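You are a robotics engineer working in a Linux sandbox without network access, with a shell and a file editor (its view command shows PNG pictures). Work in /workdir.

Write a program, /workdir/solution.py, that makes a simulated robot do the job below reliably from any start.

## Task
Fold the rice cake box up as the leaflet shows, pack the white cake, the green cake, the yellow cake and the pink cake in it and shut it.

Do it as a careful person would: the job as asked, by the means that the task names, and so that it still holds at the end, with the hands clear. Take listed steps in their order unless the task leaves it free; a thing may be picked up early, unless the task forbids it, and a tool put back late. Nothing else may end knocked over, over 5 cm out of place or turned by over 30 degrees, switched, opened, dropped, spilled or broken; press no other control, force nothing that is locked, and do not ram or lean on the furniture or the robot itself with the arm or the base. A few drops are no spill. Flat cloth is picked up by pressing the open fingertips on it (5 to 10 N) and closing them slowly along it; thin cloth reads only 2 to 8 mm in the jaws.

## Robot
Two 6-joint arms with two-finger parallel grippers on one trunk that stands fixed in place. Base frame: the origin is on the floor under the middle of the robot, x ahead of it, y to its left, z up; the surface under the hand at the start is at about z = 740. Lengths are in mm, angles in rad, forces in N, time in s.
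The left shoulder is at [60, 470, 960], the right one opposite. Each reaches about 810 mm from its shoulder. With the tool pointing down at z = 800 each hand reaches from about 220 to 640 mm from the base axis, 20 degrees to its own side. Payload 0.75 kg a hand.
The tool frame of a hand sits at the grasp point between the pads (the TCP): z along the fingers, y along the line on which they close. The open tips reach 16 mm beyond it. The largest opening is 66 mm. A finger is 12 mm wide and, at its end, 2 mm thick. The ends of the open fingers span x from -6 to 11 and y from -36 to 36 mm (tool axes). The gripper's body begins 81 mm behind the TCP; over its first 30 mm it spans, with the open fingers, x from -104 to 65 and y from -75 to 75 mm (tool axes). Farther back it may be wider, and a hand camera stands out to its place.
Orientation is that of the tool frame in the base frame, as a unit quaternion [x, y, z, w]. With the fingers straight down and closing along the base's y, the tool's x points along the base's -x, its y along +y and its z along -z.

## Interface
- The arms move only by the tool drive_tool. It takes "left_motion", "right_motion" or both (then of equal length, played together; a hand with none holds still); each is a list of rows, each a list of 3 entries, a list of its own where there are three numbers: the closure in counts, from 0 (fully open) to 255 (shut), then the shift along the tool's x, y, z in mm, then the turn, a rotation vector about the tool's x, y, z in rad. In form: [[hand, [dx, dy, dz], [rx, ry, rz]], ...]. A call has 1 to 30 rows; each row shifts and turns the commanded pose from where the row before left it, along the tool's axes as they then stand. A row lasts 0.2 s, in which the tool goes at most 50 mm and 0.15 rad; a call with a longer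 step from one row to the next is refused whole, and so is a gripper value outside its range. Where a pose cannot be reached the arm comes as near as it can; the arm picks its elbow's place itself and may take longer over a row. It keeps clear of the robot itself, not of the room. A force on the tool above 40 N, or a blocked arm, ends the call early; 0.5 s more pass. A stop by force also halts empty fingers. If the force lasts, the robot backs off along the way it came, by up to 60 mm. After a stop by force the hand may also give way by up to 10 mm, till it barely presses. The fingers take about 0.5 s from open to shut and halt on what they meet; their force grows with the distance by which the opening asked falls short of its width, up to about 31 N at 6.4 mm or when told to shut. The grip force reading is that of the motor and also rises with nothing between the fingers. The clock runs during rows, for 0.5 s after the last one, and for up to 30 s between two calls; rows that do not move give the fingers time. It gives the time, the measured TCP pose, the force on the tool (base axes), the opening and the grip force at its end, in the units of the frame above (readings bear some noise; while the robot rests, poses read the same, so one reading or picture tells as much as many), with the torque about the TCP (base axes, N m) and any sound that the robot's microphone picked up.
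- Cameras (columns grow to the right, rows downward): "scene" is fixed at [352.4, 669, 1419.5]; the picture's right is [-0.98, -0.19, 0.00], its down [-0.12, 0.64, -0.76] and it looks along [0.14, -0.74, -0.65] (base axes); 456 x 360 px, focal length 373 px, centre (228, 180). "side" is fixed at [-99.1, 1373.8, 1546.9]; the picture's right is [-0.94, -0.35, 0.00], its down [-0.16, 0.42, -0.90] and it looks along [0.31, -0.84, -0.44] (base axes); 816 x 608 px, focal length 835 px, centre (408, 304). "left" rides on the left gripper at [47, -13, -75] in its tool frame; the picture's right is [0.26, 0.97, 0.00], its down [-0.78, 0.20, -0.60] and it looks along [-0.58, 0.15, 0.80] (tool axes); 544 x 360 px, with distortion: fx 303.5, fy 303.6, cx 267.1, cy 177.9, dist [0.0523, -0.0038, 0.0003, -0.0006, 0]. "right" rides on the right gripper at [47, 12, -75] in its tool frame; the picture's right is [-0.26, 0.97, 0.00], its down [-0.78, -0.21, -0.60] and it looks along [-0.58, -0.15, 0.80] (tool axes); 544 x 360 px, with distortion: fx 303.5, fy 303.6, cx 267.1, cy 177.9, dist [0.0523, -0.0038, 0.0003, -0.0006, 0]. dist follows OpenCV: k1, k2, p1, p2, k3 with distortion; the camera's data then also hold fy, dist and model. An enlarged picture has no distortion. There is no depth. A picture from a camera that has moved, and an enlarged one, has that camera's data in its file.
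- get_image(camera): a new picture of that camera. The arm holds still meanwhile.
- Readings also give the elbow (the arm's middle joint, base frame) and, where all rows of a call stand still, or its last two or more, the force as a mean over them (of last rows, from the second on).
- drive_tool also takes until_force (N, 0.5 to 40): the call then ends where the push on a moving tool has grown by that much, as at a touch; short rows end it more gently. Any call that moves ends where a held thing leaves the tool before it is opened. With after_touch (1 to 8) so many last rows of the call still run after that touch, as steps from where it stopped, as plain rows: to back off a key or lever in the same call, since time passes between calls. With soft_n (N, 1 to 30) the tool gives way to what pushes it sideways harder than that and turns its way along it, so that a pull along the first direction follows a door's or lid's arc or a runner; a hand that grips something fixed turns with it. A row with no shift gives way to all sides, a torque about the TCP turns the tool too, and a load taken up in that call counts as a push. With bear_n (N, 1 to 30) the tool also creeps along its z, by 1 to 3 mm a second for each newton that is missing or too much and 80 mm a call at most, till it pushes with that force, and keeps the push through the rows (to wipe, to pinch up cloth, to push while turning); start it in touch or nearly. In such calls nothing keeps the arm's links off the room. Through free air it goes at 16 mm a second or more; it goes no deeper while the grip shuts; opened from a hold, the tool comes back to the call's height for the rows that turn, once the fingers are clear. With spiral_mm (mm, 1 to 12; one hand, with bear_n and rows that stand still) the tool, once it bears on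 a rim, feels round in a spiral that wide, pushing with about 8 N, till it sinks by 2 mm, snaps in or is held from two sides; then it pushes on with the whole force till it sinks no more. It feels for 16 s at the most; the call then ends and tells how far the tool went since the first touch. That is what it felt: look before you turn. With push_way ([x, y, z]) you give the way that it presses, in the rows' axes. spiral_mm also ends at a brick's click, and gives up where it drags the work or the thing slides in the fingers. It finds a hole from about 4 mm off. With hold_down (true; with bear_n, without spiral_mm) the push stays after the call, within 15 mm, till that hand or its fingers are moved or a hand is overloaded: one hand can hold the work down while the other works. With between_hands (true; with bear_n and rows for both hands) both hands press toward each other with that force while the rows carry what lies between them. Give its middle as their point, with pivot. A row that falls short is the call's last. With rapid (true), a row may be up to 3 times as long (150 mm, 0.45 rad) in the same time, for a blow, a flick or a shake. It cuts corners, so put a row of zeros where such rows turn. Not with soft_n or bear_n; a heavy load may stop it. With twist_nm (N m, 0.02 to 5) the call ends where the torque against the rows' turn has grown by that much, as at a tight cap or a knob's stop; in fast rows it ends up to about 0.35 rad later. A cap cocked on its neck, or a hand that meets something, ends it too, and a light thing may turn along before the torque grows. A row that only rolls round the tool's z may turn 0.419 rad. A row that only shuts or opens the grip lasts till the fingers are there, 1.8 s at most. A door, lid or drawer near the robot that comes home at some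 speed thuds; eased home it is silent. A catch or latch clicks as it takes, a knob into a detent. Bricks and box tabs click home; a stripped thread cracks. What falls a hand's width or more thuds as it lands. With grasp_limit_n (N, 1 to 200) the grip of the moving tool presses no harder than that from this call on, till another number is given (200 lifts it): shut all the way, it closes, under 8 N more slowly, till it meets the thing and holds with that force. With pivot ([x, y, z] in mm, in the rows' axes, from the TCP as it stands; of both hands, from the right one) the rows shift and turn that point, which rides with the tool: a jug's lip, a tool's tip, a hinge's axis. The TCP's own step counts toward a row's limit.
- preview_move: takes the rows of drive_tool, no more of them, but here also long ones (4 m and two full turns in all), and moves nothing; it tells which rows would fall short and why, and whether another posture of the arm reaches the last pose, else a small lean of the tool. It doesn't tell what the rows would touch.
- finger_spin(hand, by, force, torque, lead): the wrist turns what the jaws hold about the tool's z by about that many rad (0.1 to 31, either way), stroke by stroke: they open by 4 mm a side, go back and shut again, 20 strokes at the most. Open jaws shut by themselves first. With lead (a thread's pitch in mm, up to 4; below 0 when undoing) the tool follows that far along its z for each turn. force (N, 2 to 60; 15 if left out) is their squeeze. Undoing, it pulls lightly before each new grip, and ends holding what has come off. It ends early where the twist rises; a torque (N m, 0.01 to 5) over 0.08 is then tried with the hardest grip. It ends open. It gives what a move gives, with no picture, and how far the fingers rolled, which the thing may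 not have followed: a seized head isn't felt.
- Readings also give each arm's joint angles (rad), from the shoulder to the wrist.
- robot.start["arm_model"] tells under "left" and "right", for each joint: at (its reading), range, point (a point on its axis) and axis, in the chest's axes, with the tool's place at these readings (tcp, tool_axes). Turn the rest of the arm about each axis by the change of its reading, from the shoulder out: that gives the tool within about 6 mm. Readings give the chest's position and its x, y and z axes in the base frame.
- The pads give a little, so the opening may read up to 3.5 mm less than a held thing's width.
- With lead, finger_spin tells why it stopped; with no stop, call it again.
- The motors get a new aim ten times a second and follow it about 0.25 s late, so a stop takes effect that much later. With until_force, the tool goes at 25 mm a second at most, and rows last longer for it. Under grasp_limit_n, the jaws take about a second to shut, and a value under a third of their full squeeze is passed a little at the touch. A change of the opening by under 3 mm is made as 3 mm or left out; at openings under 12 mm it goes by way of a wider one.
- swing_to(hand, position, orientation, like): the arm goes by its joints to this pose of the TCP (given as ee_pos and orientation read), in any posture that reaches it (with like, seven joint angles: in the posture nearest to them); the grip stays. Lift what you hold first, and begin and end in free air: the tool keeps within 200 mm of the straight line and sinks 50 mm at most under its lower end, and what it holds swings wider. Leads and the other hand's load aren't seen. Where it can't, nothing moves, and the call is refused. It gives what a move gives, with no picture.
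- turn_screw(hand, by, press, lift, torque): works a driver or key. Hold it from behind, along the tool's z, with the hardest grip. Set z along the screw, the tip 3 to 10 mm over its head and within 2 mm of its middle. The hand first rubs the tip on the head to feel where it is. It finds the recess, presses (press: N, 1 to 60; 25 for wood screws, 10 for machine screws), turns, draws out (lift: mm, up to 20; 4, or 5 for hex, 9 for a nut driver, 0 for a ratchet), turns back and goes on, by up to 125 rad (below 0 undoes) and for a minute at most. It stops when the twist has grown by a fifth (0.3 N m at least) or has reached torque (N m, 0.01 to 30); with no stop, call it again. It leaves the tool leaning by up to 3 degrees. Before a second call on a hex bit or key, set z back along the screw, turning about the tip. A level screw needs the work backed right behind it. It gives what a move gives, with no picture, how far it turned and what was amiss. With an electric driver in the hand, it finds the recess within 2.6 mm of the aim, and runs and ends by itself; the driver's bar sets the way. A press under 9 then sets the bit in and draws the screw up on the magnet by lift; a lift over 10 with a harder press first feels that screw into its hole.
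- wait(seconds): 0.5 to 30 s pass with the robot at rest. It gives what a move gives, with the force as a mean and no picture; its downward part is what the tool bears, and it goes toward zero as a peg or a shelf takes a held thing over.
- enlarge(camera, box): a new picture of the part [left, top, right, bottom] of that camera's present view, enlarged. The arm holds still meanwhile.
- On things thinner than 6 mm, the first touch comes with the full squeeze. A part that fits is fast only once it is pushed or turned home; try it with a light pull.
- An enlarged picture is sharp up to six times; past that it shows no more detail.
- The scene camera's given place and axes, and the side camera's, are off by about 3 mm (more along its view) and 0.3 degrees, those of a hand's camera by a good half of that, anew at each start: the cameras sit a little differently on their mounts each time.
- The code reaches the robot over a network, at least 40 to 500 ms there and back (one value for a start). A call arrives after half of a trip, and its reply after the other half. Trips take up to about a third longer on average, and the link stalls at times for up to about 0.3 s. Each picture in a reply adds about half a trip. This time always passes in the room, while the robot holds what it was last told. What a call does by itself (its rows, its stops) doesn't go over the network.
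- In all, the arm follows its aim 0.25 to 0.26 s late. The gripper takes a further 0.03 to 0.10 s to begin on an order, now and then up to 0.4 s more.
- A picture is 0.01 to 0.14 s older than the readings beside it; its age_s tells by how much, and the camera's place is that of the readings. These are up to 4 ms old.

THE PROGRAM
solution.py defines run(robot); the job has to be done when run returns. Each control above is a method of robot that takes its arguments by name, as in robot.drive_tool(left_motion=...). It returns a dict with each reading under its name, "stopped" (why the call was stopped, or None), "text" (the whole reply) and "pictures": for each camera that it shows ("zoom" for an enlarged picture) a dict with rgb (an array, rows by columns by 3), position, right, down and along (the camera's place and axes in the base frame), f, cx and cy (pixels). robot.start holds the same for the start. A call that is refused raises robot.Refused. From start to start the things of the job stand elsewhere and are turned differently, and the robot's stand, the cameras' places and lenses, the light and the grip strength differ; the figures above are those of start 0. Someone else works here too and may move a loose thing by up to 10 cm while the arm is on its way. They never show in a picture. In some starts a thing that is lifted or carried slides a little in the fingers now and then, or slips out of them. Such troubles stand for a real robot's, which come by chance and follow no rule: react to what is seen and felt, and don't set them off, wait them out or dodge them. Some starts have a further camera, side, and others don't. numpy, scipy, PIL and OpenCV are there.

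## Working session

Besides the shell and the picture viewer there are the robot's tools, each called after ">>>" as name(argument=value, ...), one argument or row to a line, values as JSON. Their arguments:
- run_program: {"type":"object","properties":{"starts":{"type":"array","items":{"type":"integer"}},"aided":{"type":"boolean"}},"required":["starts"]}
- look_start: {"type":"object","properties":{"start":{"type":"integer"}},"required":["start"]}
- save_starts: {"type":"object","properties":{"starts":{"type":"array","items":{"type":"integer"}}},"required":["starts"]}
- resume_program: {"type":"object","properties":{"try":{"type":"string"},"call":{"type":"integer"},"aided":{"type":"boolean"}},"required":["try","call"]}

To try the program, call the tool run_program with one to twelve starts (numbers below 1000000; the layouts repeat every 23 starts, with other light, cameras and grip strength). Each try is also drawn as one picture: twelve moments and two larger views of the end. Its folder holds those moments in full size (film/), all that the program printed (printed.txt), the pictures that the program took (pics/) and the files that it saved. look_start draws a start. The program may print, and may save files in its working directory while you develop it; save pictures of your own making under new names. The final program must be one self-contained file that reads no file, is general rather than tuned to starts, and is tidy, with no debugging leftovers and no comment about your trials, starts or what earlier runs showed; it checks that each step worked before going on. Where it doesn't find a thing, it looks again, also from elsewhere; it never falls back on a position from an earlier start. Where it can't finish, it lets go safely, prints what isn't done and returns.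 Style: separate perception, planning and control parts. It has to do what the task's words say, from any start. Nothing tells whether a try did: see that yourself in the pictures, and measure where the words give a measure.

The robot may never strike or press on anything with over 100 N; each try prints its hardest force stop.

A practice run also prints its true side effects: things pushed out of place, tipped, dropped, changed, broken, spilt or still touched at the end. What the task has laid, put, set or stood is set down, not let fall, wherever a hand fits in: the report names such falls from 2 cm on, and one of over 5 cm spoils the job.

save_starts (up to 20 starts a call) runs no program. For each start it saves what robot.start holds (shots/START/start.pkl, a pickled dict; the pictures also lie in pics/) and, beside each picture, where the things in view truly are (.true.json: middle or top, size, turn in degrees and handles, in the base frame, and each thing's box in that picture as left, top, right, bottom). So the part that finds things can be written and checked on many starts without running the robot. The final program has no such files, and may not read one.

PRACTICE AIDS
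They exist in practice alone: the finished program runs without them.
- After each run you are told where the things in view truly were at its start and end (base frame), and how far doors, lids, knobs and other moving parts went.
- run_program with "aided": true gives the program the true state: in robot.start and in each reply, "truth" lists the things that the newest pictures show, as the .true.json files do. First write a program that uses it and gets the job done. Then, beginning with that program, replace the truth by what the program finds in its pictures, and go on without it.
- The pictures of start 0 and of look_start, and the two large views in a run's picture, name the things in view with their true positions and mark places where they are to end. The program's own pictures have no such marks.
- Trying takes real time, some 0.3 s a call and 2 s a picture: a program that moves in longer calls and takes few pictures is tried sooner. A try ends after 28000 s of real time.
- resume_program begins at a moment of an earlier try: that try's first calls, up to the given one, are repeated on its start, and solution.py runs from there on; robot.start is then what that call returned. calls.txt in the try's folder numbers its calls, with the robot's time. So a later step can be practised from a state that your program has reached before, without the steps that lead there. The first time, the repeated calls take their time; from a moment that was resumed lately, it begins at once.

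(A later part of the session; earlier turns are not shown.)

```bash
cd /workdir; cat dev/boxm.py
```

```text
import numpy as np, cv2
from scipy.spatial.transform import Rotation as Rot
CARD=3.0
def _mirror(half): return half+[(u,-v) for u,v in half[::-1]]
def _panels():
    P={}
    def add(name,parent,pivot,axis,poly,inner):
        P[name]=dict(parent=parent,pivot=np.array([*pivot,CARD/2]),axis=np.array([*axis,0.]),poly=np.array(poly,float),inner=set(inner))
    add('base',None,(0,0),(1,0),[(-81.8,86.5),(81.5,86.5),(81.5,-86.5),(-81.8,-86.5)],[0,1,2,3])
    add('front','base',(-81.8,0),(0,1),_mirror([(-130.8,88),(-81.8,88)]),[1,3])
    add('top','front',(-130.8,0),(0,1),_mirror([(-137.9,84.5),(-130.8,84.5)]),[1,3])
    add('inner','top',(-137.9,0),(0,1),_mirror([(-184.5,29.5),(-187.5,31.5),(-187.5,64),(-184.5,66),(-184.5,81.5),(-137.9,84.5)]),[5])
    add('back','base',(81.5,0),(0,-1),_mirror([(81.5,87),(130.7,87)]),[1,3])
    add('lid','back',(130.7,0),(0,-1),_mirror([(130.7,82.4),(283.5,82.4)]),[0,1,2,3])
    add('flap','lid',(283.5,0),(0,-1),_mirror([(283.5,77.2),(324.3,66)]),[3])
    for s,n in((1,'L'),(-1,'R')):
        m=lambda pts:[(u,s*v) for u,v in pts]
        add('side'+n,'base',(0,s*86.5),(s,0),m([(-78.2,86.5),(-78.2,135.8),(78.2,135.8),(78.2,86.5)]),[0,2,3])
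        add('fear'+n,'side'+n,(-78.2,0),(0,1),m([(-78.2,89.7),(-138.2,89.7),(-138.2,123.8),(-118,134),(-78.2,134)]),[4])
        add('bear'+n,'side'+n,(78.2,0),(0,-1),m([(78.2,89.7),(134.5,89.7),(134.5,124),(114.7,134),(78.2,134)]),[4])
        add('wing'+n,'lid',(0,s*82),(s,0),m([(137.3,82),(139,90),(144,98.5),(153,106.5),(166,115),(182,123.6),(260.5,123.6),(276.5,82)]),[7])
    return P
PANELS=_panels(); NAMES=list(PANELS); JOINTS=NAMES[1:]
TRUTH={'front':'front wall','top':'wall top','inner':'inner wall','back':'back wall','lid':'lid','flap':'lid flap','sideL':'left side','sideR':'right side','fearL':'left front ear','fearR':'right front ear','bearL':'left back ear','bearR':'right back ear','wingL':'left lid wing','wingR':'right lid wing'}
def rotv(v): return cv2.Rodrigues(np.asarray(v,float))[0]
def pose4(R,p):
    T=np.eye(4);T[:3,:3]=R;T[:3,3]=p;return T
def box_T(x,y,deg,z=740.): return pose4(rotv([0,0,np.radians(deg)]),[x,y,z])
def tf(T,p): return np.asarray(p,float)@T[:3,:3].T+T[:3,3]
def panel_poses(T,ang):
    out={'base':T}
    for n in JOINTS:
        p=PANELS[n];R=rotv(p['axis']*np.radians(ang.get(n,0.)))
        out[n]=out[p['parent']]@pose4(R,p['pivot']-R@p['pivot'])
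    return out
def chain(n):
    c=[]
    while n!='base': c.append(n);n=PANELS[n]['parent']
    return c
def inside(poly,q):
    a=poly;b=np.roll(poly,-1,0);x=q[:,0:1];y=q[:,1:2]
    dy=b[:,1]-a[:,1];dy=np.where(np.abs(dy)<1e-9,1e-9,dy)
    return (((a[:,1]>y)!=(b[:,1]>y))&(x<a[:,0]+(y-a[:,1])*(b[:,0]-a[:,0])/dy)).sum(1)%2==1
def _samples(step=5.):
    S=[]
    for k,n in enumerate(NAMES):
        poly=PANELS[n]['poly'];area=np.sum(poly[:,0]*np.roll(poly[:,1],-1)-poly[:,1]*np.roll(poly[:,0],-1))
        for i in range(len(poly)):
            if i in PANELS[n]['inner']: continue
            a,b=poly[i],poly[(i+1)%len(poly)];L=np.linalg.norm(b-a)
            if L<6: continue
            t=(b-a)/L;o=np.sign(area)*np.array([t[1],-t[0]]);m=max(1,int(L/step))
            for j in range(m): S.append([k,*(a+t*(1.5+(L-3)*(j+.5)/m)),*t,*o])
    return np.array(S)
SAMPLES=_samples()
class Cam:
    def __init__(s,pic):
        s.rgb=pic['rgb'];s.f=pic['f'];s.fy=pic.get('fy',pic['f']);s.cx=pic['cx'];s.cy=pic['cy'];s.dist=np.array(pic.get('dist',[0]*5),float)
        R=np.column_stack([pic['right'],pic['down'],pic['along']]);u,_,vt=np.linalg.svd(R)
        s.T=pose4(u@vt,pic['position']);s.T0=s.T.copy()
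    def project(s,P,T=None):
        T=s.T if T is None else T
        q=(np.asarray(P,float)-T[:3,3])@T[:3,:3];z=np.maximum(q[...,2],1e-3);x=q[...,0]/z;y=q[...,1]/z
        r2=np.minimum(x*x+y*y,4);k1,k2,p1,p2,k3=s.dist;g=1+k1*r2+k2*r2*r2
        return np.stack([s.cx-.5+s.f*(x*g+2*p1*x*y+p2*(r2+2*x*x)),s.cy-.5+s.fy*(y*g+p1*(r2+2*y*y)+2*p2*x*y)],-1),q[...,2]
def hits(poses,eye,P,own):
    """ray parameter (1 = at P) of every panel hit, inf where missed"""
    out=np.full((len(P),len(NAMES)),np.inf)
    for k,n in enumerate(NAMES):
        Ti=np.linalg.inv(poses[n]);e=tf(Ti,eye);q=tf(Ti,P);d=q-e
        t=(CARD/2-e[2])/np.where(np.abs(d[:,2])<1e-9,1e-9,d[:,2])
        ok=(t>0)&inside(PANELS[n]['poly'],e[:2]+t[:,None]*d[:,:2])&(own!=k)
        out[ok,k]=t[ok]
    return out
def outline(cam,poses):
    """silhouette samples: panel index, local point, world point, tangent, outward, on-table flag"""
    eye=cam.T[:3,3];k=SAMPLES[:,0].astype(int);Ts=np.array([poses[n] for n in NAMES])[k];R=Ts[:,:3,:3]
    loc=np.c_[SAMPLES[:,1:3],np.full(len(k),CARD/2)];P=np.einsum('nij,nj->ni',R,loc)+Ts[:,:3,3]
    t=np.einsum('nij,nj->ni',R[:,:,:2],SAMPLES[:,3:5]);o=np.einsum('nij,nj->ni',R[:,:,:2],SAMPLES[:,5:7]);nz=R[:,:,2]
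    view=eye-P;dist=np.linalg.norm(view,axis=1);view/=dist[:,None]
    up=np.sign(np.sum(view*nz,1));face=np.sum(view*o,1)>0
    dz=np.where(face,-up,up)*CARD/2;loc[:,2]+=dz;P=P+nz*dz[:,None]
    out=np.cross(t,view);out/=np.linalg.norm(out,axis=1)[:,None]+1e-9;out*=np.sign(np.sum(out*o,1))[:,None]
    H=hits(poses,eye,P+out*2.5,k);H0=hits(poses,eye,P-out*1.0,k)
    vis=(H.min(1)>1-2/dist)&(H0.min(1)>1-4/dist)
    table=~np.isfinite(H.min(1))&~np.isfinite(hits(poses,eye,P+out*6,k).min(1))
    gapb=(H.min(1)-1)*dist
    return dict(k=k,loc=loc,P=P,t=t,out=out,vis=vis,table=table,behind=gapb)
def draw(cam,poses,scale=1,img=None,col=(255,0,255)):
    im=cv2.resize(cam.rgb,None,fx=scale,fy=scale,interpolation=cv2.INTER_CUBIC) if img is None else img
    o=outline(cam,poses);px,z=cam.project(o['P'])
    for p,v,tb,zz in zip(px,o['vis'],o['table'],z):
        if v and zz>10 and np.abs(p).max()<3000: cv2.circle(im,(int((p[0]+.5)*scale),int((p[1]+.5)*scale)),1,col if tb else (0,0,255),-1)
    return im
def truth_state(things):
    T={t['name']:t for t in things};b=T['rice cake box']
    ang={n:T['rice cake box '+t]['now'] for n,t in TRUTH.items() if 'rice cake box '+t in T}
    return b['centre'],b['yaw']+90,b['tilt'],ang
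def features(rgb):
    f=cv2.GaussianBlur(rgb.astype('f4'),(0,0),.7)+12
    L=np.log(f);return np.dstack([L[...,0]-L[...,1],np.log(f.mean(2))]).astype('f4')
def fit_flat(cam,T,ang={},ranges=(40,24,12,6,4,3)):
    """camera pose from the card-on-table outline"""
    poses=panel_poses(T,ang);F=features(cam.rgb);Hh,W=F.shape[:2]
    for rg in ranges:
        o=outline(cam,poses);px,z=cam.project(o['P']);n=cam.project(o['P']+o['out'])[0]-px;tt=cam.project(o['P']+o['t'])[0]-px
        tt/=np.linalg.norm(tt,axis=1)[:,None]+1e-9;nn=np.c_[-tt[:,1],tt[:,0]];nn*=np.sign(np.sum(nn*n,1))[:,None]
        ok=o['vis']&o['table']&(z>30)&(px[:,0]>4)&(px[:,0]<W-5)&(px[:,1]>4)&(px[:,1]<Hh-5)
        P,px,nn,tt=o['P'][ok],px[ok],nn[ok],tt[ok]
        if len(P)<10: return None
        w=3 if rg>6 else 2
        s=np.arange(-rg-w,rg+w+.1,1.);prof=0
        for a in(-2,0,2):
            g=(px+tt*a)[:,None]+nn[:,None]*s[None,:,None]
            prof=prof+cv2.remap(F,g[...,0].astype('f4'),g[...,1].astype('f4'),cv2.INTER_LINEAR,borderMode=cv2.BORDER_REPLICATE)/3
        c=np.cumsum(np.pad(prof,((0,0),(1,0),(0,0))),1);m=len(s)
        i=np.arange(w,m-w);a=(c[:,i]-c[:,i-w])/w;b=(c[:,i+w+1]-c[:,i+1])/w
        sc=(a-b)[...,0];sc=np.where((a[...,1]>3.9)&(b[...,1]>3.9),sc,0)
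        sc2=sc*(1-.3*np.abs(s[i])/rg);j=sc2.argmax(1);r=np.arange(len(j));best=sc[r,j]
        j0=np.clip(j,1,len(i)-2);den=sc[r,j0-1]-2*sc[r,j0]+sc[r,j0+1];sub=np.clip(.5*(sc[r,j0-1]-sc[r,j0+1])/np.where(den<-1e-6,den,-1e9),-1,1)
        d=s[i][j]+sub;good=best>.05
        P,tgt,nn=P[good],(px+nn*d[:,None])[good],nn[good]
        if len(P)<10: return None
        for it in range(6):
            res=np.sum((cam.project(P)[0]-tgt)*nn,1);J=np.zeros((len(P),6))
            for a in range(6):
                e=np.zeros(6);e[a]=1e-3 if a>2 else .1
                J[:,a]=(np.sum((cam.project(P,cam.T@pose4(rotv(e[3:]),e[:3]))[0]-tgt)*nn,1)-res)/e[a]
            sg=max(.6,rg/4*(.8**it));wt=1/(1+(res/sg)**2)/sg**2
            D=np.linalg.inv(cam.T0)@cam.T;x0=np.r_[D[:3,3],cv2.Rodrigues(D[:3,:3])[0].ravel()];pw=1/np.array([12,12,12,.08,.08,.08])**2
            Hs=(J.T*wt)@J+np.diag(pw);e=-np.linalg.solve(Hs,(J.T*wt)@res+pw*x0);cam.T=cam.T@pose4(rotv(e[3:]),e[:3])
    return dict(n=len(P),inl=int((np.abs(res)<1.2).sum()),rms=float(np.median(np.abs(res))),cov=np.linalg.inv(Hs))
```

```bash
cd /workdir; cat dev/core.py
```

```text
import numpy as np, cv2, pickle, time, re
from boxm import *
from kin import IDX
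from scipy.spatial.transform import Rotation as Rot
A=lambda *x: np.array(x,float)
def unit(v): v=np.asarray(v,float); return v/np.linalg.norm(v)
def frame(z,y):
    z=unit(z); y=np.asarray(y,float); y=unit(y-z*(y@z)); return np.column_stack([np.cross(y,z),y,z])
def rot(axis,deg): return rotv(unit(axis)*np.radians(deg))
def logR(R): return Rot.from_matrix(R).as_rotvec()
def inv(T): return pose4(T[:3,:3].T,-T[:3,:3].T@T[:3,3])
def small(x): return pose4(rotv(x[3:]),x[:3])
def about(x,c): R=rotv(x[3:]); return pose4(R,c-R@c+x[:3])
def twists(R,c):
    """world twists [v at origin, w] of shifts along and turns about the axes R through c"""
    return np.vstack([np.c_[R.T,np.zeros((3,3))],np.c_[np.cross(c,R.T),R.T]])
DOWN=frame([0,0,-1],[0,1,0]);TIP=16.
LOG=open('log.txt','a')
def log(*a): print(*[np.round(x,1).tolist() if isinstance(x,np.ndarray) else (round(float(x),2) if isinstance(x,(float,np.floating)) else x) for x in a],file=LOG,flush=True)
class Kin:
    def __init__(s,m,chest):
        s.at=np.array(m['at'])[IDX];s.range=np.array(m['range'])[IDX];s.pt=np.array(m['point'])[IDX]+chest
        s.ax=np.array(m['axis'])[IDX];s.ax/=np.linalg.norm(s.ax,axis=1)[:,None]
        u,_,vt=np.linalg.svd(np.array(m['tool_axes']).T);s.tool=pose4(u@vt,np.array(m['tcp'])+chest)
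    def chain(s,q):
        R=np.eye(3);p=np.zeros(3);pts=np.empty((6,3));axs=np.empty((6,3))
        for i in range(6):
            pts[i]=R@s.pt[i]+p;axs[i]=R@s.ax[i];R=R@rotv(s.ax[i]*(q[i]-s.at[i]));p=pts[i]-R@s.pt[i]
        return pose4(R,p)@s.tool,pts,axs
    def fk(s,q): return s.chain(q)[0]
    def ik(s,T,q,n=30):
        q=np.array(q,float)
        for i in range(n):
            C,p,a=s.chain(q);e=np.r_[T[:3,3]-C[:3,3],200*cv2.Rodrigues(T[:3,:3]@C[:3,:3].T)[0].ravel()];err=np.linalg.norm(e)
            if err<.03: break
            J=np.vstack([np.cross(a,C[:3,3]-p).T,200*a.T]);dq=np.linalg.solve(J.T@J+np.eye(6)*(4+3*err),J.T@e)
            q=np.clip(q+dq*min(1,.4/np.abs(dq).max()),s.range[:,0]+.03,s.range[:,1]-.03)
        return q,err
HANDS=('left','right')
SL={'box':slice(0,6),'ang':slice(6,20),'scene':slice(20,26),'side':slice(26,32)}
for _i,_h in enumerate(HANDS):
    for _j,_k in enumerate(('off','mount','base','local')): SL[_h+_k]=slice(32+24*_i+6*_j,38+24*_i+6*_j)
LOCAL=A(1.2,1.2,1.2,.005,.005,.005)
ANC=np.array([[j in chain(n) for j in JOINTS] for n in NAMES],float)
class Est:
    def __init__(s,kin):
        s.kin=kin;s.x=np.zeros(80);sd=np.zeros(80);s.lastq={}
        sd[SL['box']]=[30,30,.2,.001,.001,.2];sd[SL['ang']]=.002
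        for c in('scene','side'): sd[SL[c]]=[3,3,4,.005,.005,.005]
        for h in HANDS:
            sd[SL[h+'off']]=[.02,.015,.02,.05,.04,.05];sd[SL[h+'mount']]=[1.3,1.3,1.3,.003,.003,.003];sd[SL[h+'base']]=[2,2,2,.004,.004,.002];sd[SL[h+'local']]=LOCAL
        s.P=np.diag(sd**2)
    def box(s):
        b=s.x[:6];return pose4(rotv([b[3],b[4],0])@rotv([0,0,b[5]]),b[:3]+[0,0,740])
    def angles(s): return dict(zip(JOINTS,np.degrees(s.x[SL['ang']])))
    def poses(s): return panel_poses(s.box(),s.angles())
    def reset(s,i,val,sd):
        s.P[i,:]=0;s.P[:,i]=0;s.P[i,i]=sd**2;s.x[i]=val
    def set_box(s,x,y,deg,sd=10,sdeg=3):
        for i,v,d in((0,x,sd),(1,y,sd),(5,np.radians(deg),np.radians(sdeg))): s.reset(i,v,d)
    def loosen(s,mm,deg):
        for i,d in((0,mm),(1,mm),(5,np.radians(deg))): s.P[i,i]+=d*d
    def set_angle(s,n,deg,sd): s.reset(6+JOINTS.index(n),np.radians(deg),np.radians(sd))
    def sd(s,n): i=6+JOINTS.index(n);return np.degrees(np.sqrt(s.P[i,i]))
    def tool(s,h,q):
        K=s.kin[h];return about(s.x[SL[h+'base']],K.pt[1])@K.fk(q+s.x[SL[h+'off']])@small(s.x[SL[h+'local']])
    def joints(s,h,T,q):
        K=s.kin[h];off=s.x[SL[h+'off']];rg=K.range;K.range=rg+off[:,None]
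        q,e=K.ik(inv(about(s.x[SL[h+'base']],K.pt[1]))@T@inv(small(s.x[SL[h+'local']])),q+off);K.range=rg;return q-off,e
    def moved(s,h,q):
        if h in s.lastq:
            rho=np.exp(-np.linalg.norm((q-s.lastq[h])*[1.5,1.5,1.5,.7,.7,.7])/.7);i=SL[h+'local']
            s.x[i]*=rho;s.P[i,:]*=rho;s.P[:,i]*=rho;s.P[i,i]+=np.diag(LOCAL**2*(1-rho**2))
        s.lastq[h]=q
    def place(s,cam):
        """sets cam.T from the state; gives the twists of the camera for every state entry"""
        W=np.zeros((80,6));h=cam.name
        if h in HANDS:
            K=s.kin[h];B=about(s.x[SL[h+'base']],K.pt[1]);T,p,a=K.chain(cam.q+s.x[SL[h+'off']]);T=B@T@small(s.x[SL[h+'local']])
            cam.tool=T;cam.T=T@inv(K.fk(cam.q))@cam.T0@small(s.x[SL[h+'mount']])
            W[SL[h+'off']]=np.c_[np.cross(p,a),a];W[SL[h+'base']]=twists(np.eye(3),K.pt[1]);W[SL[h+'local']]=twists(T[:3,:3],T[:3,3]);W[SL[h+'mount']]=twists(cam.T[:3,:3],cam.T[:3,3])
        else:
            cam.T=cam.T0@small(s.x[SL[h]]);W[SL[h]]=twists(cam.T[:3,:3],cam.T[:3,3])
        return W
    def jacobian(s,cam,W,poses,k,P,nn):
        px=cam.project(P)[0];g=np.stack([np.sum((cam.project(P+e*.1)[0]-px)*nn,1)*10 for e in np.eye(3)],1);G=np.c_[g,np.cross(P,g)]
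        W=-W;W[SL['box']]=twists(np.eye(3),poses['base'][:3,3])
        for i,n in enumerate(JOINTS):
            a=poses[n][:3,:3]@PANELS[n]['axis'];W[6+i]=np.r_[np.cross(tf(poses[n],PANELS[n]['pivot']),a),a]
        J=G@W.T;J[:,SL['ang']]*=ANC[k];return px,J
    def update(s,cams,rounds=7,maxr=45):
        x0=s.x.copy();P0=s.P.copy();P0i=np.linalg.inv(P0);Pc=P0.copy();info={}
        for cam in cams: cam.F=features(cam.rgb)
        for rd in range(rounds):
            ms=[];poses=s.poses();cap=max(2.5,maxr*.55**rd)
            for cam in cams:
                m=s.match(cam,poses,P0,cap)
                if m: ms.append((cam,m))
            if not ms: s.x=x0;return dict(n=0,inl=0,of=0)
            for it in range(4):
                Hs=P0i.copy();b=P0i@(s.x-x0);poses=s.poses();Ts=np.array([poses[n] for n in NAMES]);R=[]
                for cam,m in ms:
                    W=s.place(cam);T=Ts[m['k']];P=np.einsum('nij,nj->ni',T[:,:3,:3],m['loc'])+T[:,:3,3]
                    px,J=s.jacobian(cam,W,poses,m['k'],P,m['nn']);res=np.sum((px-m['tgt'])*m['nn'],1)
                    sg=np.maximum(m['sg'],m['rg']/4*.75**it);wt=m['w']/(1+(res/sg)**2)**2/sg**2*.5
                    Hs+=(J.T*wt)@J;b+=(J.T*wt)@res;R.append(np.abs(res)/m['sg']);cam.match=dict(m,res=res)
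                s.x=s.x-np.linalg.solve(Hs,b)
        for cam in cams: s.place(cam)
        Pn=np.linalg.inv(Hs);s.P=(Pn+Pn.T)/2;R=np.concatenate(R);d=s.x-x0
        return dict(n=len(R),inl=int((R<1.5).sum()),of=sum(m['of'] for c,m in ms),chi=float(np.sqrt(d@P0i@d)))
    def match(s,cam,poses,P0,cap):
        W=s.place(cam);o=outline(cam,poses);Hh,Wd=cam.F.shape[:2]
        px,z=cam.project(o['P']);n=cam.project(o['P']+o['out'])[0]-px;tt=cam.project(o['P']+o['t'])[0]-px;fore=np.linalg.norm(tt,axis=1)
        tt/=fore[:,None]+1e-9;nn=np.c_[-tt[:,1],tt[:,0]];nn*=np.sign(np.sum(nn*n,1))[:,None];scale=cam.f/np.maximum(z,1)
        ok=o['vis']&(o['table']|(o['behind']>8))&(z>30)&(px[:,0]>4)&(px[:,0]<Wd-5)&(px[:,1]>4)&(px[:,1]<Hh-5)&(fore>.25*scale)
        if ok.sum()<5: return None
        k,loc,P,px,nn,tt,tb,scale=[a[ok] for a in(o['k'],o['loc'],o['P'],px,nn,tt,o['table'],scale)]
        _,J=s.jacobian(cam,W,poses,k,P,nn);rg=np.clip(3*np.sqrt(np.einsum('ij,jk,ik->i',J,P0,J))+1.5,2.5,cap);R=int(np.ceil(rg.max()))
        w=3 if cap>6 else 2;t=np.arange(-R-w,R+w+.1);prof=0
        for a in(-2,0,2):
            g=((px+tt*a)[:,None]+nn[:,None]*t[None,:,None]).astype('f4')
            prof=prof+cv2.remap(cam.F,g[...,0],g[...,1],cv2.INTER_LINEAR,borderMode=cv2.BORDER_REPLICATE)/3
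        c=np.cumsum(np.pad(prof,((0,0),(1,0),(0,0))),1);i=np.arange(w,len(t)-w);a=(c[:,i]-c[:,i-w])/w;b=(c[:,i+w+1]-c[:,i+1])/w;t=t[i]
        lit=(a[...,1]>3.9)&(b[...,1]>3.9)
        sc=np.where(tb[:,None],(a-b)[...,0]/.05,np.abs(a-b)[...,1]/.08*((a[...,0]>.02)&(b[...,0]>.02)))*lit
        j=(np.minimum(sc,3+.1*sc)*(1-.35*np.abs(t)/rg[:,None])*(np.abs(t)<=rg[:,None])).argmax(1);r=np.arange(len(j))
        for _ in range(2):
            j=np.clip(j,1,len(t)-2);j=j+np.argmax(np.c_[sc[r,j-1],sc[r,j]+1e-6,sc[r,j+1]],1)-1
        j=np.clip(j,1,len(t)-2);den=sc[r,j-1]-2*sc[r,j]+sc[r,j+1]
        d=t[j]+np.clip(.5*(sc[r,j-1]-sc[r,j+1])/np.where(den<-1e-6,den,-1e9),-1,1);good=sc[r,j]>1
        seen=int(lit[:,len(t)//2].sum())
        if good.sum()<5: return None
        sg=np.hypot(.5,np.where(tb,.3,1.2)*scale)
        return dict(k=k[good],loc=loc[good],nn=nn[good],tgt=(px+nn*d[:,None])[good],rg=rg[good],sg=sg[good],w=np.where(tb,1,.5 if cap<15 else .1)[good],of=seen)
KP=A(43,265,227,10,37,10)*1000
FRIC=A(5,11,10,4,3,6)*1e-3
def sag(K,q): return np.zeros(6)
class Arm:
    def __init__(s,h,bot):
        s.h=h;r=bot.r;s.cmd=pose4(Rot.from_quat(r[h+'_orientation']).as_matrix(),r[h+'_ee_pos']);s.q=np.array(r[h+'_joint angles'])[IDX]
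        s.lead=np.zeros(6);s.bias=np.zeros(6);s.grip=0;s.force=np.zeros(6)
class Bot:
    def __init__(s,robot):
        s.robot=robot;s.r=robot.start;s.n=0;s.shots=[];s.truth=None
        s.kin={h:Kin(robot.start['arm_model'][h],np.array(robot.start['chest position'])) for h in HANDS}
        s.est=Est(s.kin);s.arm={h:Arm(h,s) for h in HANDS}
        s.cams={k:dict({a:b for a,b in v.items() if a!='rgb'},shape=v['rgb'].shape[:2]) for k,v in robot.start['pictures'].items()}
    def __getstate__(s): return {k:({a:b for a,b in v.items() if a!='pictures'} if k=='r' else [] if k=='shots' else v) for k,v in s.__dict__.items() if k!='robot'}
    def mark(s): pickle.dump(s,open(f'state{s.n}.pkl','wb'));log('MARK',s.n,'t',s.r['time_s'])
    def call(s,name,**k):
        r=getattr(s.robot,name)(**k);s.n+=1
        if 'left_ee_pos' in r: s.r=r
        if r.get('truth'): s.truth=r['truth']
        for line in r['text'].split('\n'):
            if 'sound' in line or 'heard' in line or 'short' in line or 'click' in line: log('   >>',s.n,line)
        return r
    def q(s,h): return np.array(s.r[h+'_joint angles'])[IDX]
    def true(s,h):
        q=s.q(h);return s.est.tool(h,q)
    def tip(s,h): return tf(s.true(h),[0,0,TIP])
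    def btip(s,h): return tf(inv(s.est.box()),s.tip(h))
    def aim(s,h):
        T=s.est.tool(h,s.arm[h].q);return tf(T,[0,0,TIP]),T[:3,:3]
    def resync(s,h):
        a=s.arm[h];g=a.grip;s.arm[h]=Arm(h,s);s.arm[h].grip=g
    def drive(s,step=30,turn=.12,hold=0,ff=1.,learn=0,fstep=2.5,**k):
        """waypoints (tip, R, grip) in the true base frame"""
        paths={h:k.pop(h) for h in HANDS if h in k};m=max(len(p) for p in paths.values());seq={h:[] for h in paths}
        cur={h:(*s.aim(h),s.arm[h].grip,np.r_[s.arm[h].force,0,0,0][:6]) for h in paths}
        qw={h:s.arm[h].q for h in paths}
        for i in range(m):
            tg={};n=1
            for h,pth in paths.items():
                w=tuple(pth[min(i,len(pth)-1)])+(None,None,None);p0,R0,g0,f0=cur[h];f=f0 if w[3] is None else np.r_[np.zeros(3)+w[3],0,0,0] if np.size(w[3])<6 else np.array(w[3],float)
                p=p0 if w[0] is None else np.array(w[0],float);R=R0 if w[1] is None else w[1];g=g0 if w[2] is None else w[2]
                q=s.est.joints(h,pose4(R,p-R[:,2]*TIP),qw[h])[0];n=max(n,min(8,int(np.ceil(np.abs(q-qw[h]).max()/(.7 if k.get('rapid') else .22)))));qw[h]=q
                rv=logR(R0.T@R);tg[h]=(p,R,g,rv,f);n=max(n,int(np.ceil(np.linalg.norm((f-f0)[:3])/fstep-1e-3)),int(np.ceil(np.linalg.norm(p-p0)/step-1e-3)),int(np.ceil(np.linalg.norm(rv)/turn-1e-3)))
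            for h in paths:
                p0,R0,g0,f0=cur[h];p,R,g,rv,f=tg[h]
                for j in range(1,n+1):
                    Rj=R0@rotv(rv*j/n);seq[h].append((pose4(Rj,p0+(p-p0)*j/n-Rj[:,2]*TIP),int(round(g0+(g-g0)*j/n)),f0+(f-f0)*j/n))
                cur[h]=(p,R,g,f)
        todo={h:seq[h]+seq[h][-1:]*hold for h in paths};s.trace=[]
        while todo[h]:
            plan={}
            for h in paths:
                a=s.arm[h];q,lead,C=a.q,a.lead,a.cmd;plan[h]=[]
                for T,g,f in todo[h][:30]:
                    qn,e=s.est.joints(h,T,q)
                    if e>3: raise RuntimeError(f'unreachable {h} {T[:3,3].round()} {e:.0f} {np.degrees(qn).round()}')
                    if np.abs(qn-q).max()>.5: log('!! joint jump',h,np.degrees(q),np.degrees(qn))
                    lead=np.clip(lead+(qn-q)*3,-FRIC*ff,FRIC*ff);q=qn;N=s.kin[h].fk(q+lead-a.bias-sag(s.kin[h],q)+s.yielding(h,q).T@f/KP);D=inv(C)@N
                    d=D[:3,3];rv=logR(D[:3,:3]);m=3 if k.get('rapid') else 1;d=d*min(1,49.5*m/(np.linalg.norm(d)+1e-9));rv=rv*min(1,.149*m/(np.linalg.norm(rv)+1e-9))
                    C=C@pose4(rotv(rv),d);plan[h].append(([g,d.tolist(),rv.tolist()],q,lead,C,f))
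            N=len(plan[h]);s.trace+=[{h:plan[h][i][1] for h in paths} for i in range(N)]
            r=s.call('drive_tool',**{h+'_motion':[p[0] for p in plan[h]] for h in paths},**k)
            for h in paths:
                a=s.arm[h];row,a.q,a.lead,a.cmd,a.force=plan[h][-1];a.grip=row[0]
                with open('servo.txt','a') as fh: print(int(h=='right'),int(bool(r['stopped'])),int(N==len(todo[h])),*np.r_[a.q,a.lead,a.bias,a.force,s.q(h),sag(s.kin[h],a.q)].round(5),file=fh)
            if r['stopped']:
                log('STOP',s.n,r['stopped'])
                for h in paths:
                    bias=s.arm[h].bias;s.resync(h);s.arm[h].bias=bias
                if 'held thing left' not in r['stopped']: return r
                m=re.search(r'row (\d+)',r['stopped']);N=max(int(m.group(1))-1,1) if m else N-1
            todo={h:todo[h][N:] for h in paths}
        for h in paths:
            if learn: s.learn(h,learn)
        return r
    def yielding(s,h,q):
        T,p,a=s.kin[h].chain(q+s.est.x[SL[h+'off']]);return np.r_[np.cross(a,tf(T,[0,0,TIP])-p).T,a.T]
    def learn(s,h,gain):
        a=s.arm[h];a.bias=a.bias+gain*(s.q(h)-a.q)
    def settle(s,hs,gain=.8):
        for h in hs:
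            a=s.arm[h];e=s.q(h)-a.q;a.bias=a.bias+gain*e;a.lead=np.where(e*a.lead>0,np.where(np.abs(e)>.004,-a.lead,a.lead),a.lead)
        return s.drive(**{h:[(None,)] for h in hs})
    def swing(s,h,tip,R,q0=None):
        a=s.arm[h];q,e=s.est.joints(h,pose4(R,tip-R[:,2]*TIP),a.q if q0 is None else q0);T=s.kin[h].fk(q)
        r=s.call('swing_to',hand=h,position=T[:3,3].tolist(),orientation=Rot.from_matrix(T[:3,:3]).as_quat().tolist(),like=np.insert(q,2,0).tolist())
        s.resync(h);return r
    def show(s,h,tag=''):
        p,R=s.aim(h);T=s.true(h);Rb=s.est.box()[:3,:3]
        log(s.n,tag,h[0],'tip',s.btip(h),'err',Rb.T@(s.tip(h)-p),'F',Rb.T@np.array(s.r.get(h+'_mean force',s.r[h+'_wrist_force'])),'gap',s.r[h+'_finger_gap'],'q',np.degrees(s.q(h)).round().astype(int).tolist())
    def picture(s,name,centre=None,half=170):
        if centre is None: pic=s.call('get_image',camera=name)['pictures'][name]
        else:
            c=s.cams[name];d=np.asarray(centre,float)-c['position'];z=d@c['along']
            x=c['cx']+c['f']*(d@c['right'])/z;y=c['cy']+c['f']*(d@c['down'])/z;H,W=c['shape'];w=min(W/2,c['f']*half/z);h=w*H/W
            x=np.clip(x,w,W-w);y=np.clip(y,h,H-h)
            pic=s.call('enlarge',camera=name,box=[int(round(v)) for v in(x-w,y-h,x+w,y+h)])['pictures']['zoom']
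        return s.camera(name,pic)
    def camera(s,name,pic):
        cam=Cam(pic);cam.name=name;cam.n=s.n
        if name in HANDS: cam.q=s.q(name);s.est.moved(name,cam.q)
        return cam
    def look(s,*names,half=170,at=(0,0,20),fit=True,tag=''):
        cams=[s.picture(n,None if n in HANDS else tf(s.est.box(),at),half) for n in names]
        pickle.dump(dict(est=s.est,cams=cams,truth=s.truth),open(f'look{s.n}.pkl','wb'))
        res=s.est.update(cams) if fit else None
        for c in cams:
            s.est.place(c);im=draw(c,s.est.poses()) if fit else c.rgb;cv2.imwrite(f'v{c.n:03d}_{c.name}.png',im[...,::-1])
        b=s.est.x;msg=[s.n,tag,names,res and {k:round(v,1) for k,v in res.items()},'box',A(b[0],b[1],np.degrees(b[5]))] if fit else [s.n,tag]
        if s.truth:
            try:
                c,yaw,tilt,ang=truth_state(s.truth['things'] if isinstance(s.truth,dict) else s.truth);e=s.est.angles()
                msg+=['TRUE',c,yaw,tilt,' '.join(f'{n}={a:.0f}'+(f'({e[n]:.0f})' if fit else '') for n,a in ang.items() if abs(a)>.6 or abs(e[n])>2)]
            except KeyError: pass
        log(*msg);return res
    def W(s,*p): return tf(s.est.box(),p)
    def D(s,*d): return s.est.box()[:3,:3]@A(*d)
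def load(robot,path):
    b=pickle.load(open('/workdir/runs/'+path,'rb'));b.robot=robot;b.n=0;return b

def arc(b,hinge,out,pts):
    """points (angle, radius) round a hinge point, box frame -> world"""
    return [b.W(*(A(*hinge)+r*(np.cos(np.radians(t))*A(*out)+np.sin(np.radians(t))*A(0,0,1)))) for t,r in pts]
def hand_spheres(h,grip):
    """x,y,z,r in the tool frame"""
    g=33*(1-grip/255);S=[]
    for s in(1,-1):
        for d,xs,r in((3,(-3,3),2.5),(12,(-5,5),4),(24,(-6,6),6.5),(38,(-8,8),8.5),(54,(-11,13),10.5),(72,(-14,2,21),11),(88,(-10,14),11)):
            for x in xs: S.append((x,s*(g+d*.078+r-(1.5 if d<20 else .5)),TIP-d,r))
        for y in(20,42,63):
            S+=[(x,s*y,z,12) for x,z in((-8,-89),(12,-89),(-12,-104),(18,-104))]
    S+=[(47,-13 if h=='left' else 13,-75,14),(33,-13 if h=='left' else 13,-85,8),(0,0,-98,24),(-8,0,-128,30),(-8,0,-155,30),(-48,0,-128,16),(0,0,-190,33)]
    S+=[(x,y,z,17) for y in(-9,9) for x,z in((-72,-108),(-90,-116),(-66,-128),(-84,-134))]
    return np.array(S,float)
def body(b,h,q,grip):
    K=b.kin[h];T,p,a=K.chain(q+b.est.x[SL[h+'off']]);S=hand_spheres(h,grip)
    fore=p[2]+(p[4]-p[2])*np.linspace(0,1,9)[:,None]
    return np.r_[tf(T,S[:,:3]),fore],np.r_[S[:,3],np.full(9,33.)]
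def box_gap(P,lo,hi):
    d=np.maximum(np.maximum(lo-P,P-hi),0);return np.linalg.norm(d,axis=1)+np.minimum(np.maximum(lo-P,P-hi).max(1),0)
def gaps(b,h,q,grip,oq=None):
    P,r=body(b,h,q,grip);o='left' if h=='right' else 'right';Q,rq=body(b,o,b.arm[o].q if oq is None else oq,b.arm[o].grip)
    return dict(stand=(box_gap(P,A(-400,-600,793),A(180,600,833))-r).min(),table=(P[:,2]-740-r)[r>6].min(),arm=(np.linalg.norm(P[:,None]-Q[None],axis=2)-r[:,None]-rq[None]).min())
def solve(b,h,tip,R):
    K=b.kin[h];T=pose4(R,tip-R[:,2]*TIP);w=tip-R[:,2]*216;d=w-K.pt[1];best=None
    q1=np.arctan2(d[1],d[0])*K.ax[0][2]
    for q6 in(-2,0,2):
        for q4 in(0,-1,1):
            q,e=b.est.joints(h,T,A(q1,.5,1.4,q4,.9,q6))
            if e<1:
                c=abs(q[3])+(q[4]<0)*1+.1*abs(q[5]-b.arm[h].q[5])
                if best is None or c<best[0]: best=(c,q)
                break
    if best is None: raise RuntimeError(f'no posture {h} {tip.round()}')
    return best[1]
def travel(b,learn=.6,lift=0,**goals):
    """joint-space move; goals: hand=(tip,R,grip)"""
    qs={h:solve(b,h,g[0],g[1]) for h,g in goals.items()};n=max(int(np.abs(qs[h]-b.arm[h].q).max()/.1)+1 for h in goals);P={}
    for h,g in goals.items():
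        P[h]=[]
        for t in np.linspace(0,1,n+1)[1:]:
            T=b.est.tool(h,b.arm[h].q+(qs[h]-b.arm[h].q)*t);p=tf(T,[0,0,TIP]);p0=b.aim(h)[0]
            p[2]=max(p[2],p0[2]+(g[0][2]-p0[2])*t+lift*np.sin(np.pi*t)**.6);P[h].append((p,T[:3,:3],g[2] if len(g)>2 else None))
    return b.drive(step=45,turn=.14,learn=learn,**P)

def tip_for(b,p,R,grip,side):
    """centre of the tips when the inner edge of finger `side` (+1/-1 along tool y) is at p"""
    return p-R[:,1]*side*33*(1-grip/255)
def polar(b,t,out,rad=0,tan=0):
    t=np.radians(t);o=A(*out);z=A(0,0,1);return b.D(*(rad*(np.cos(t)*o+np.sin(t)*z)+tan*(np.cos(t)*z-np.sin(t)*o)))
```

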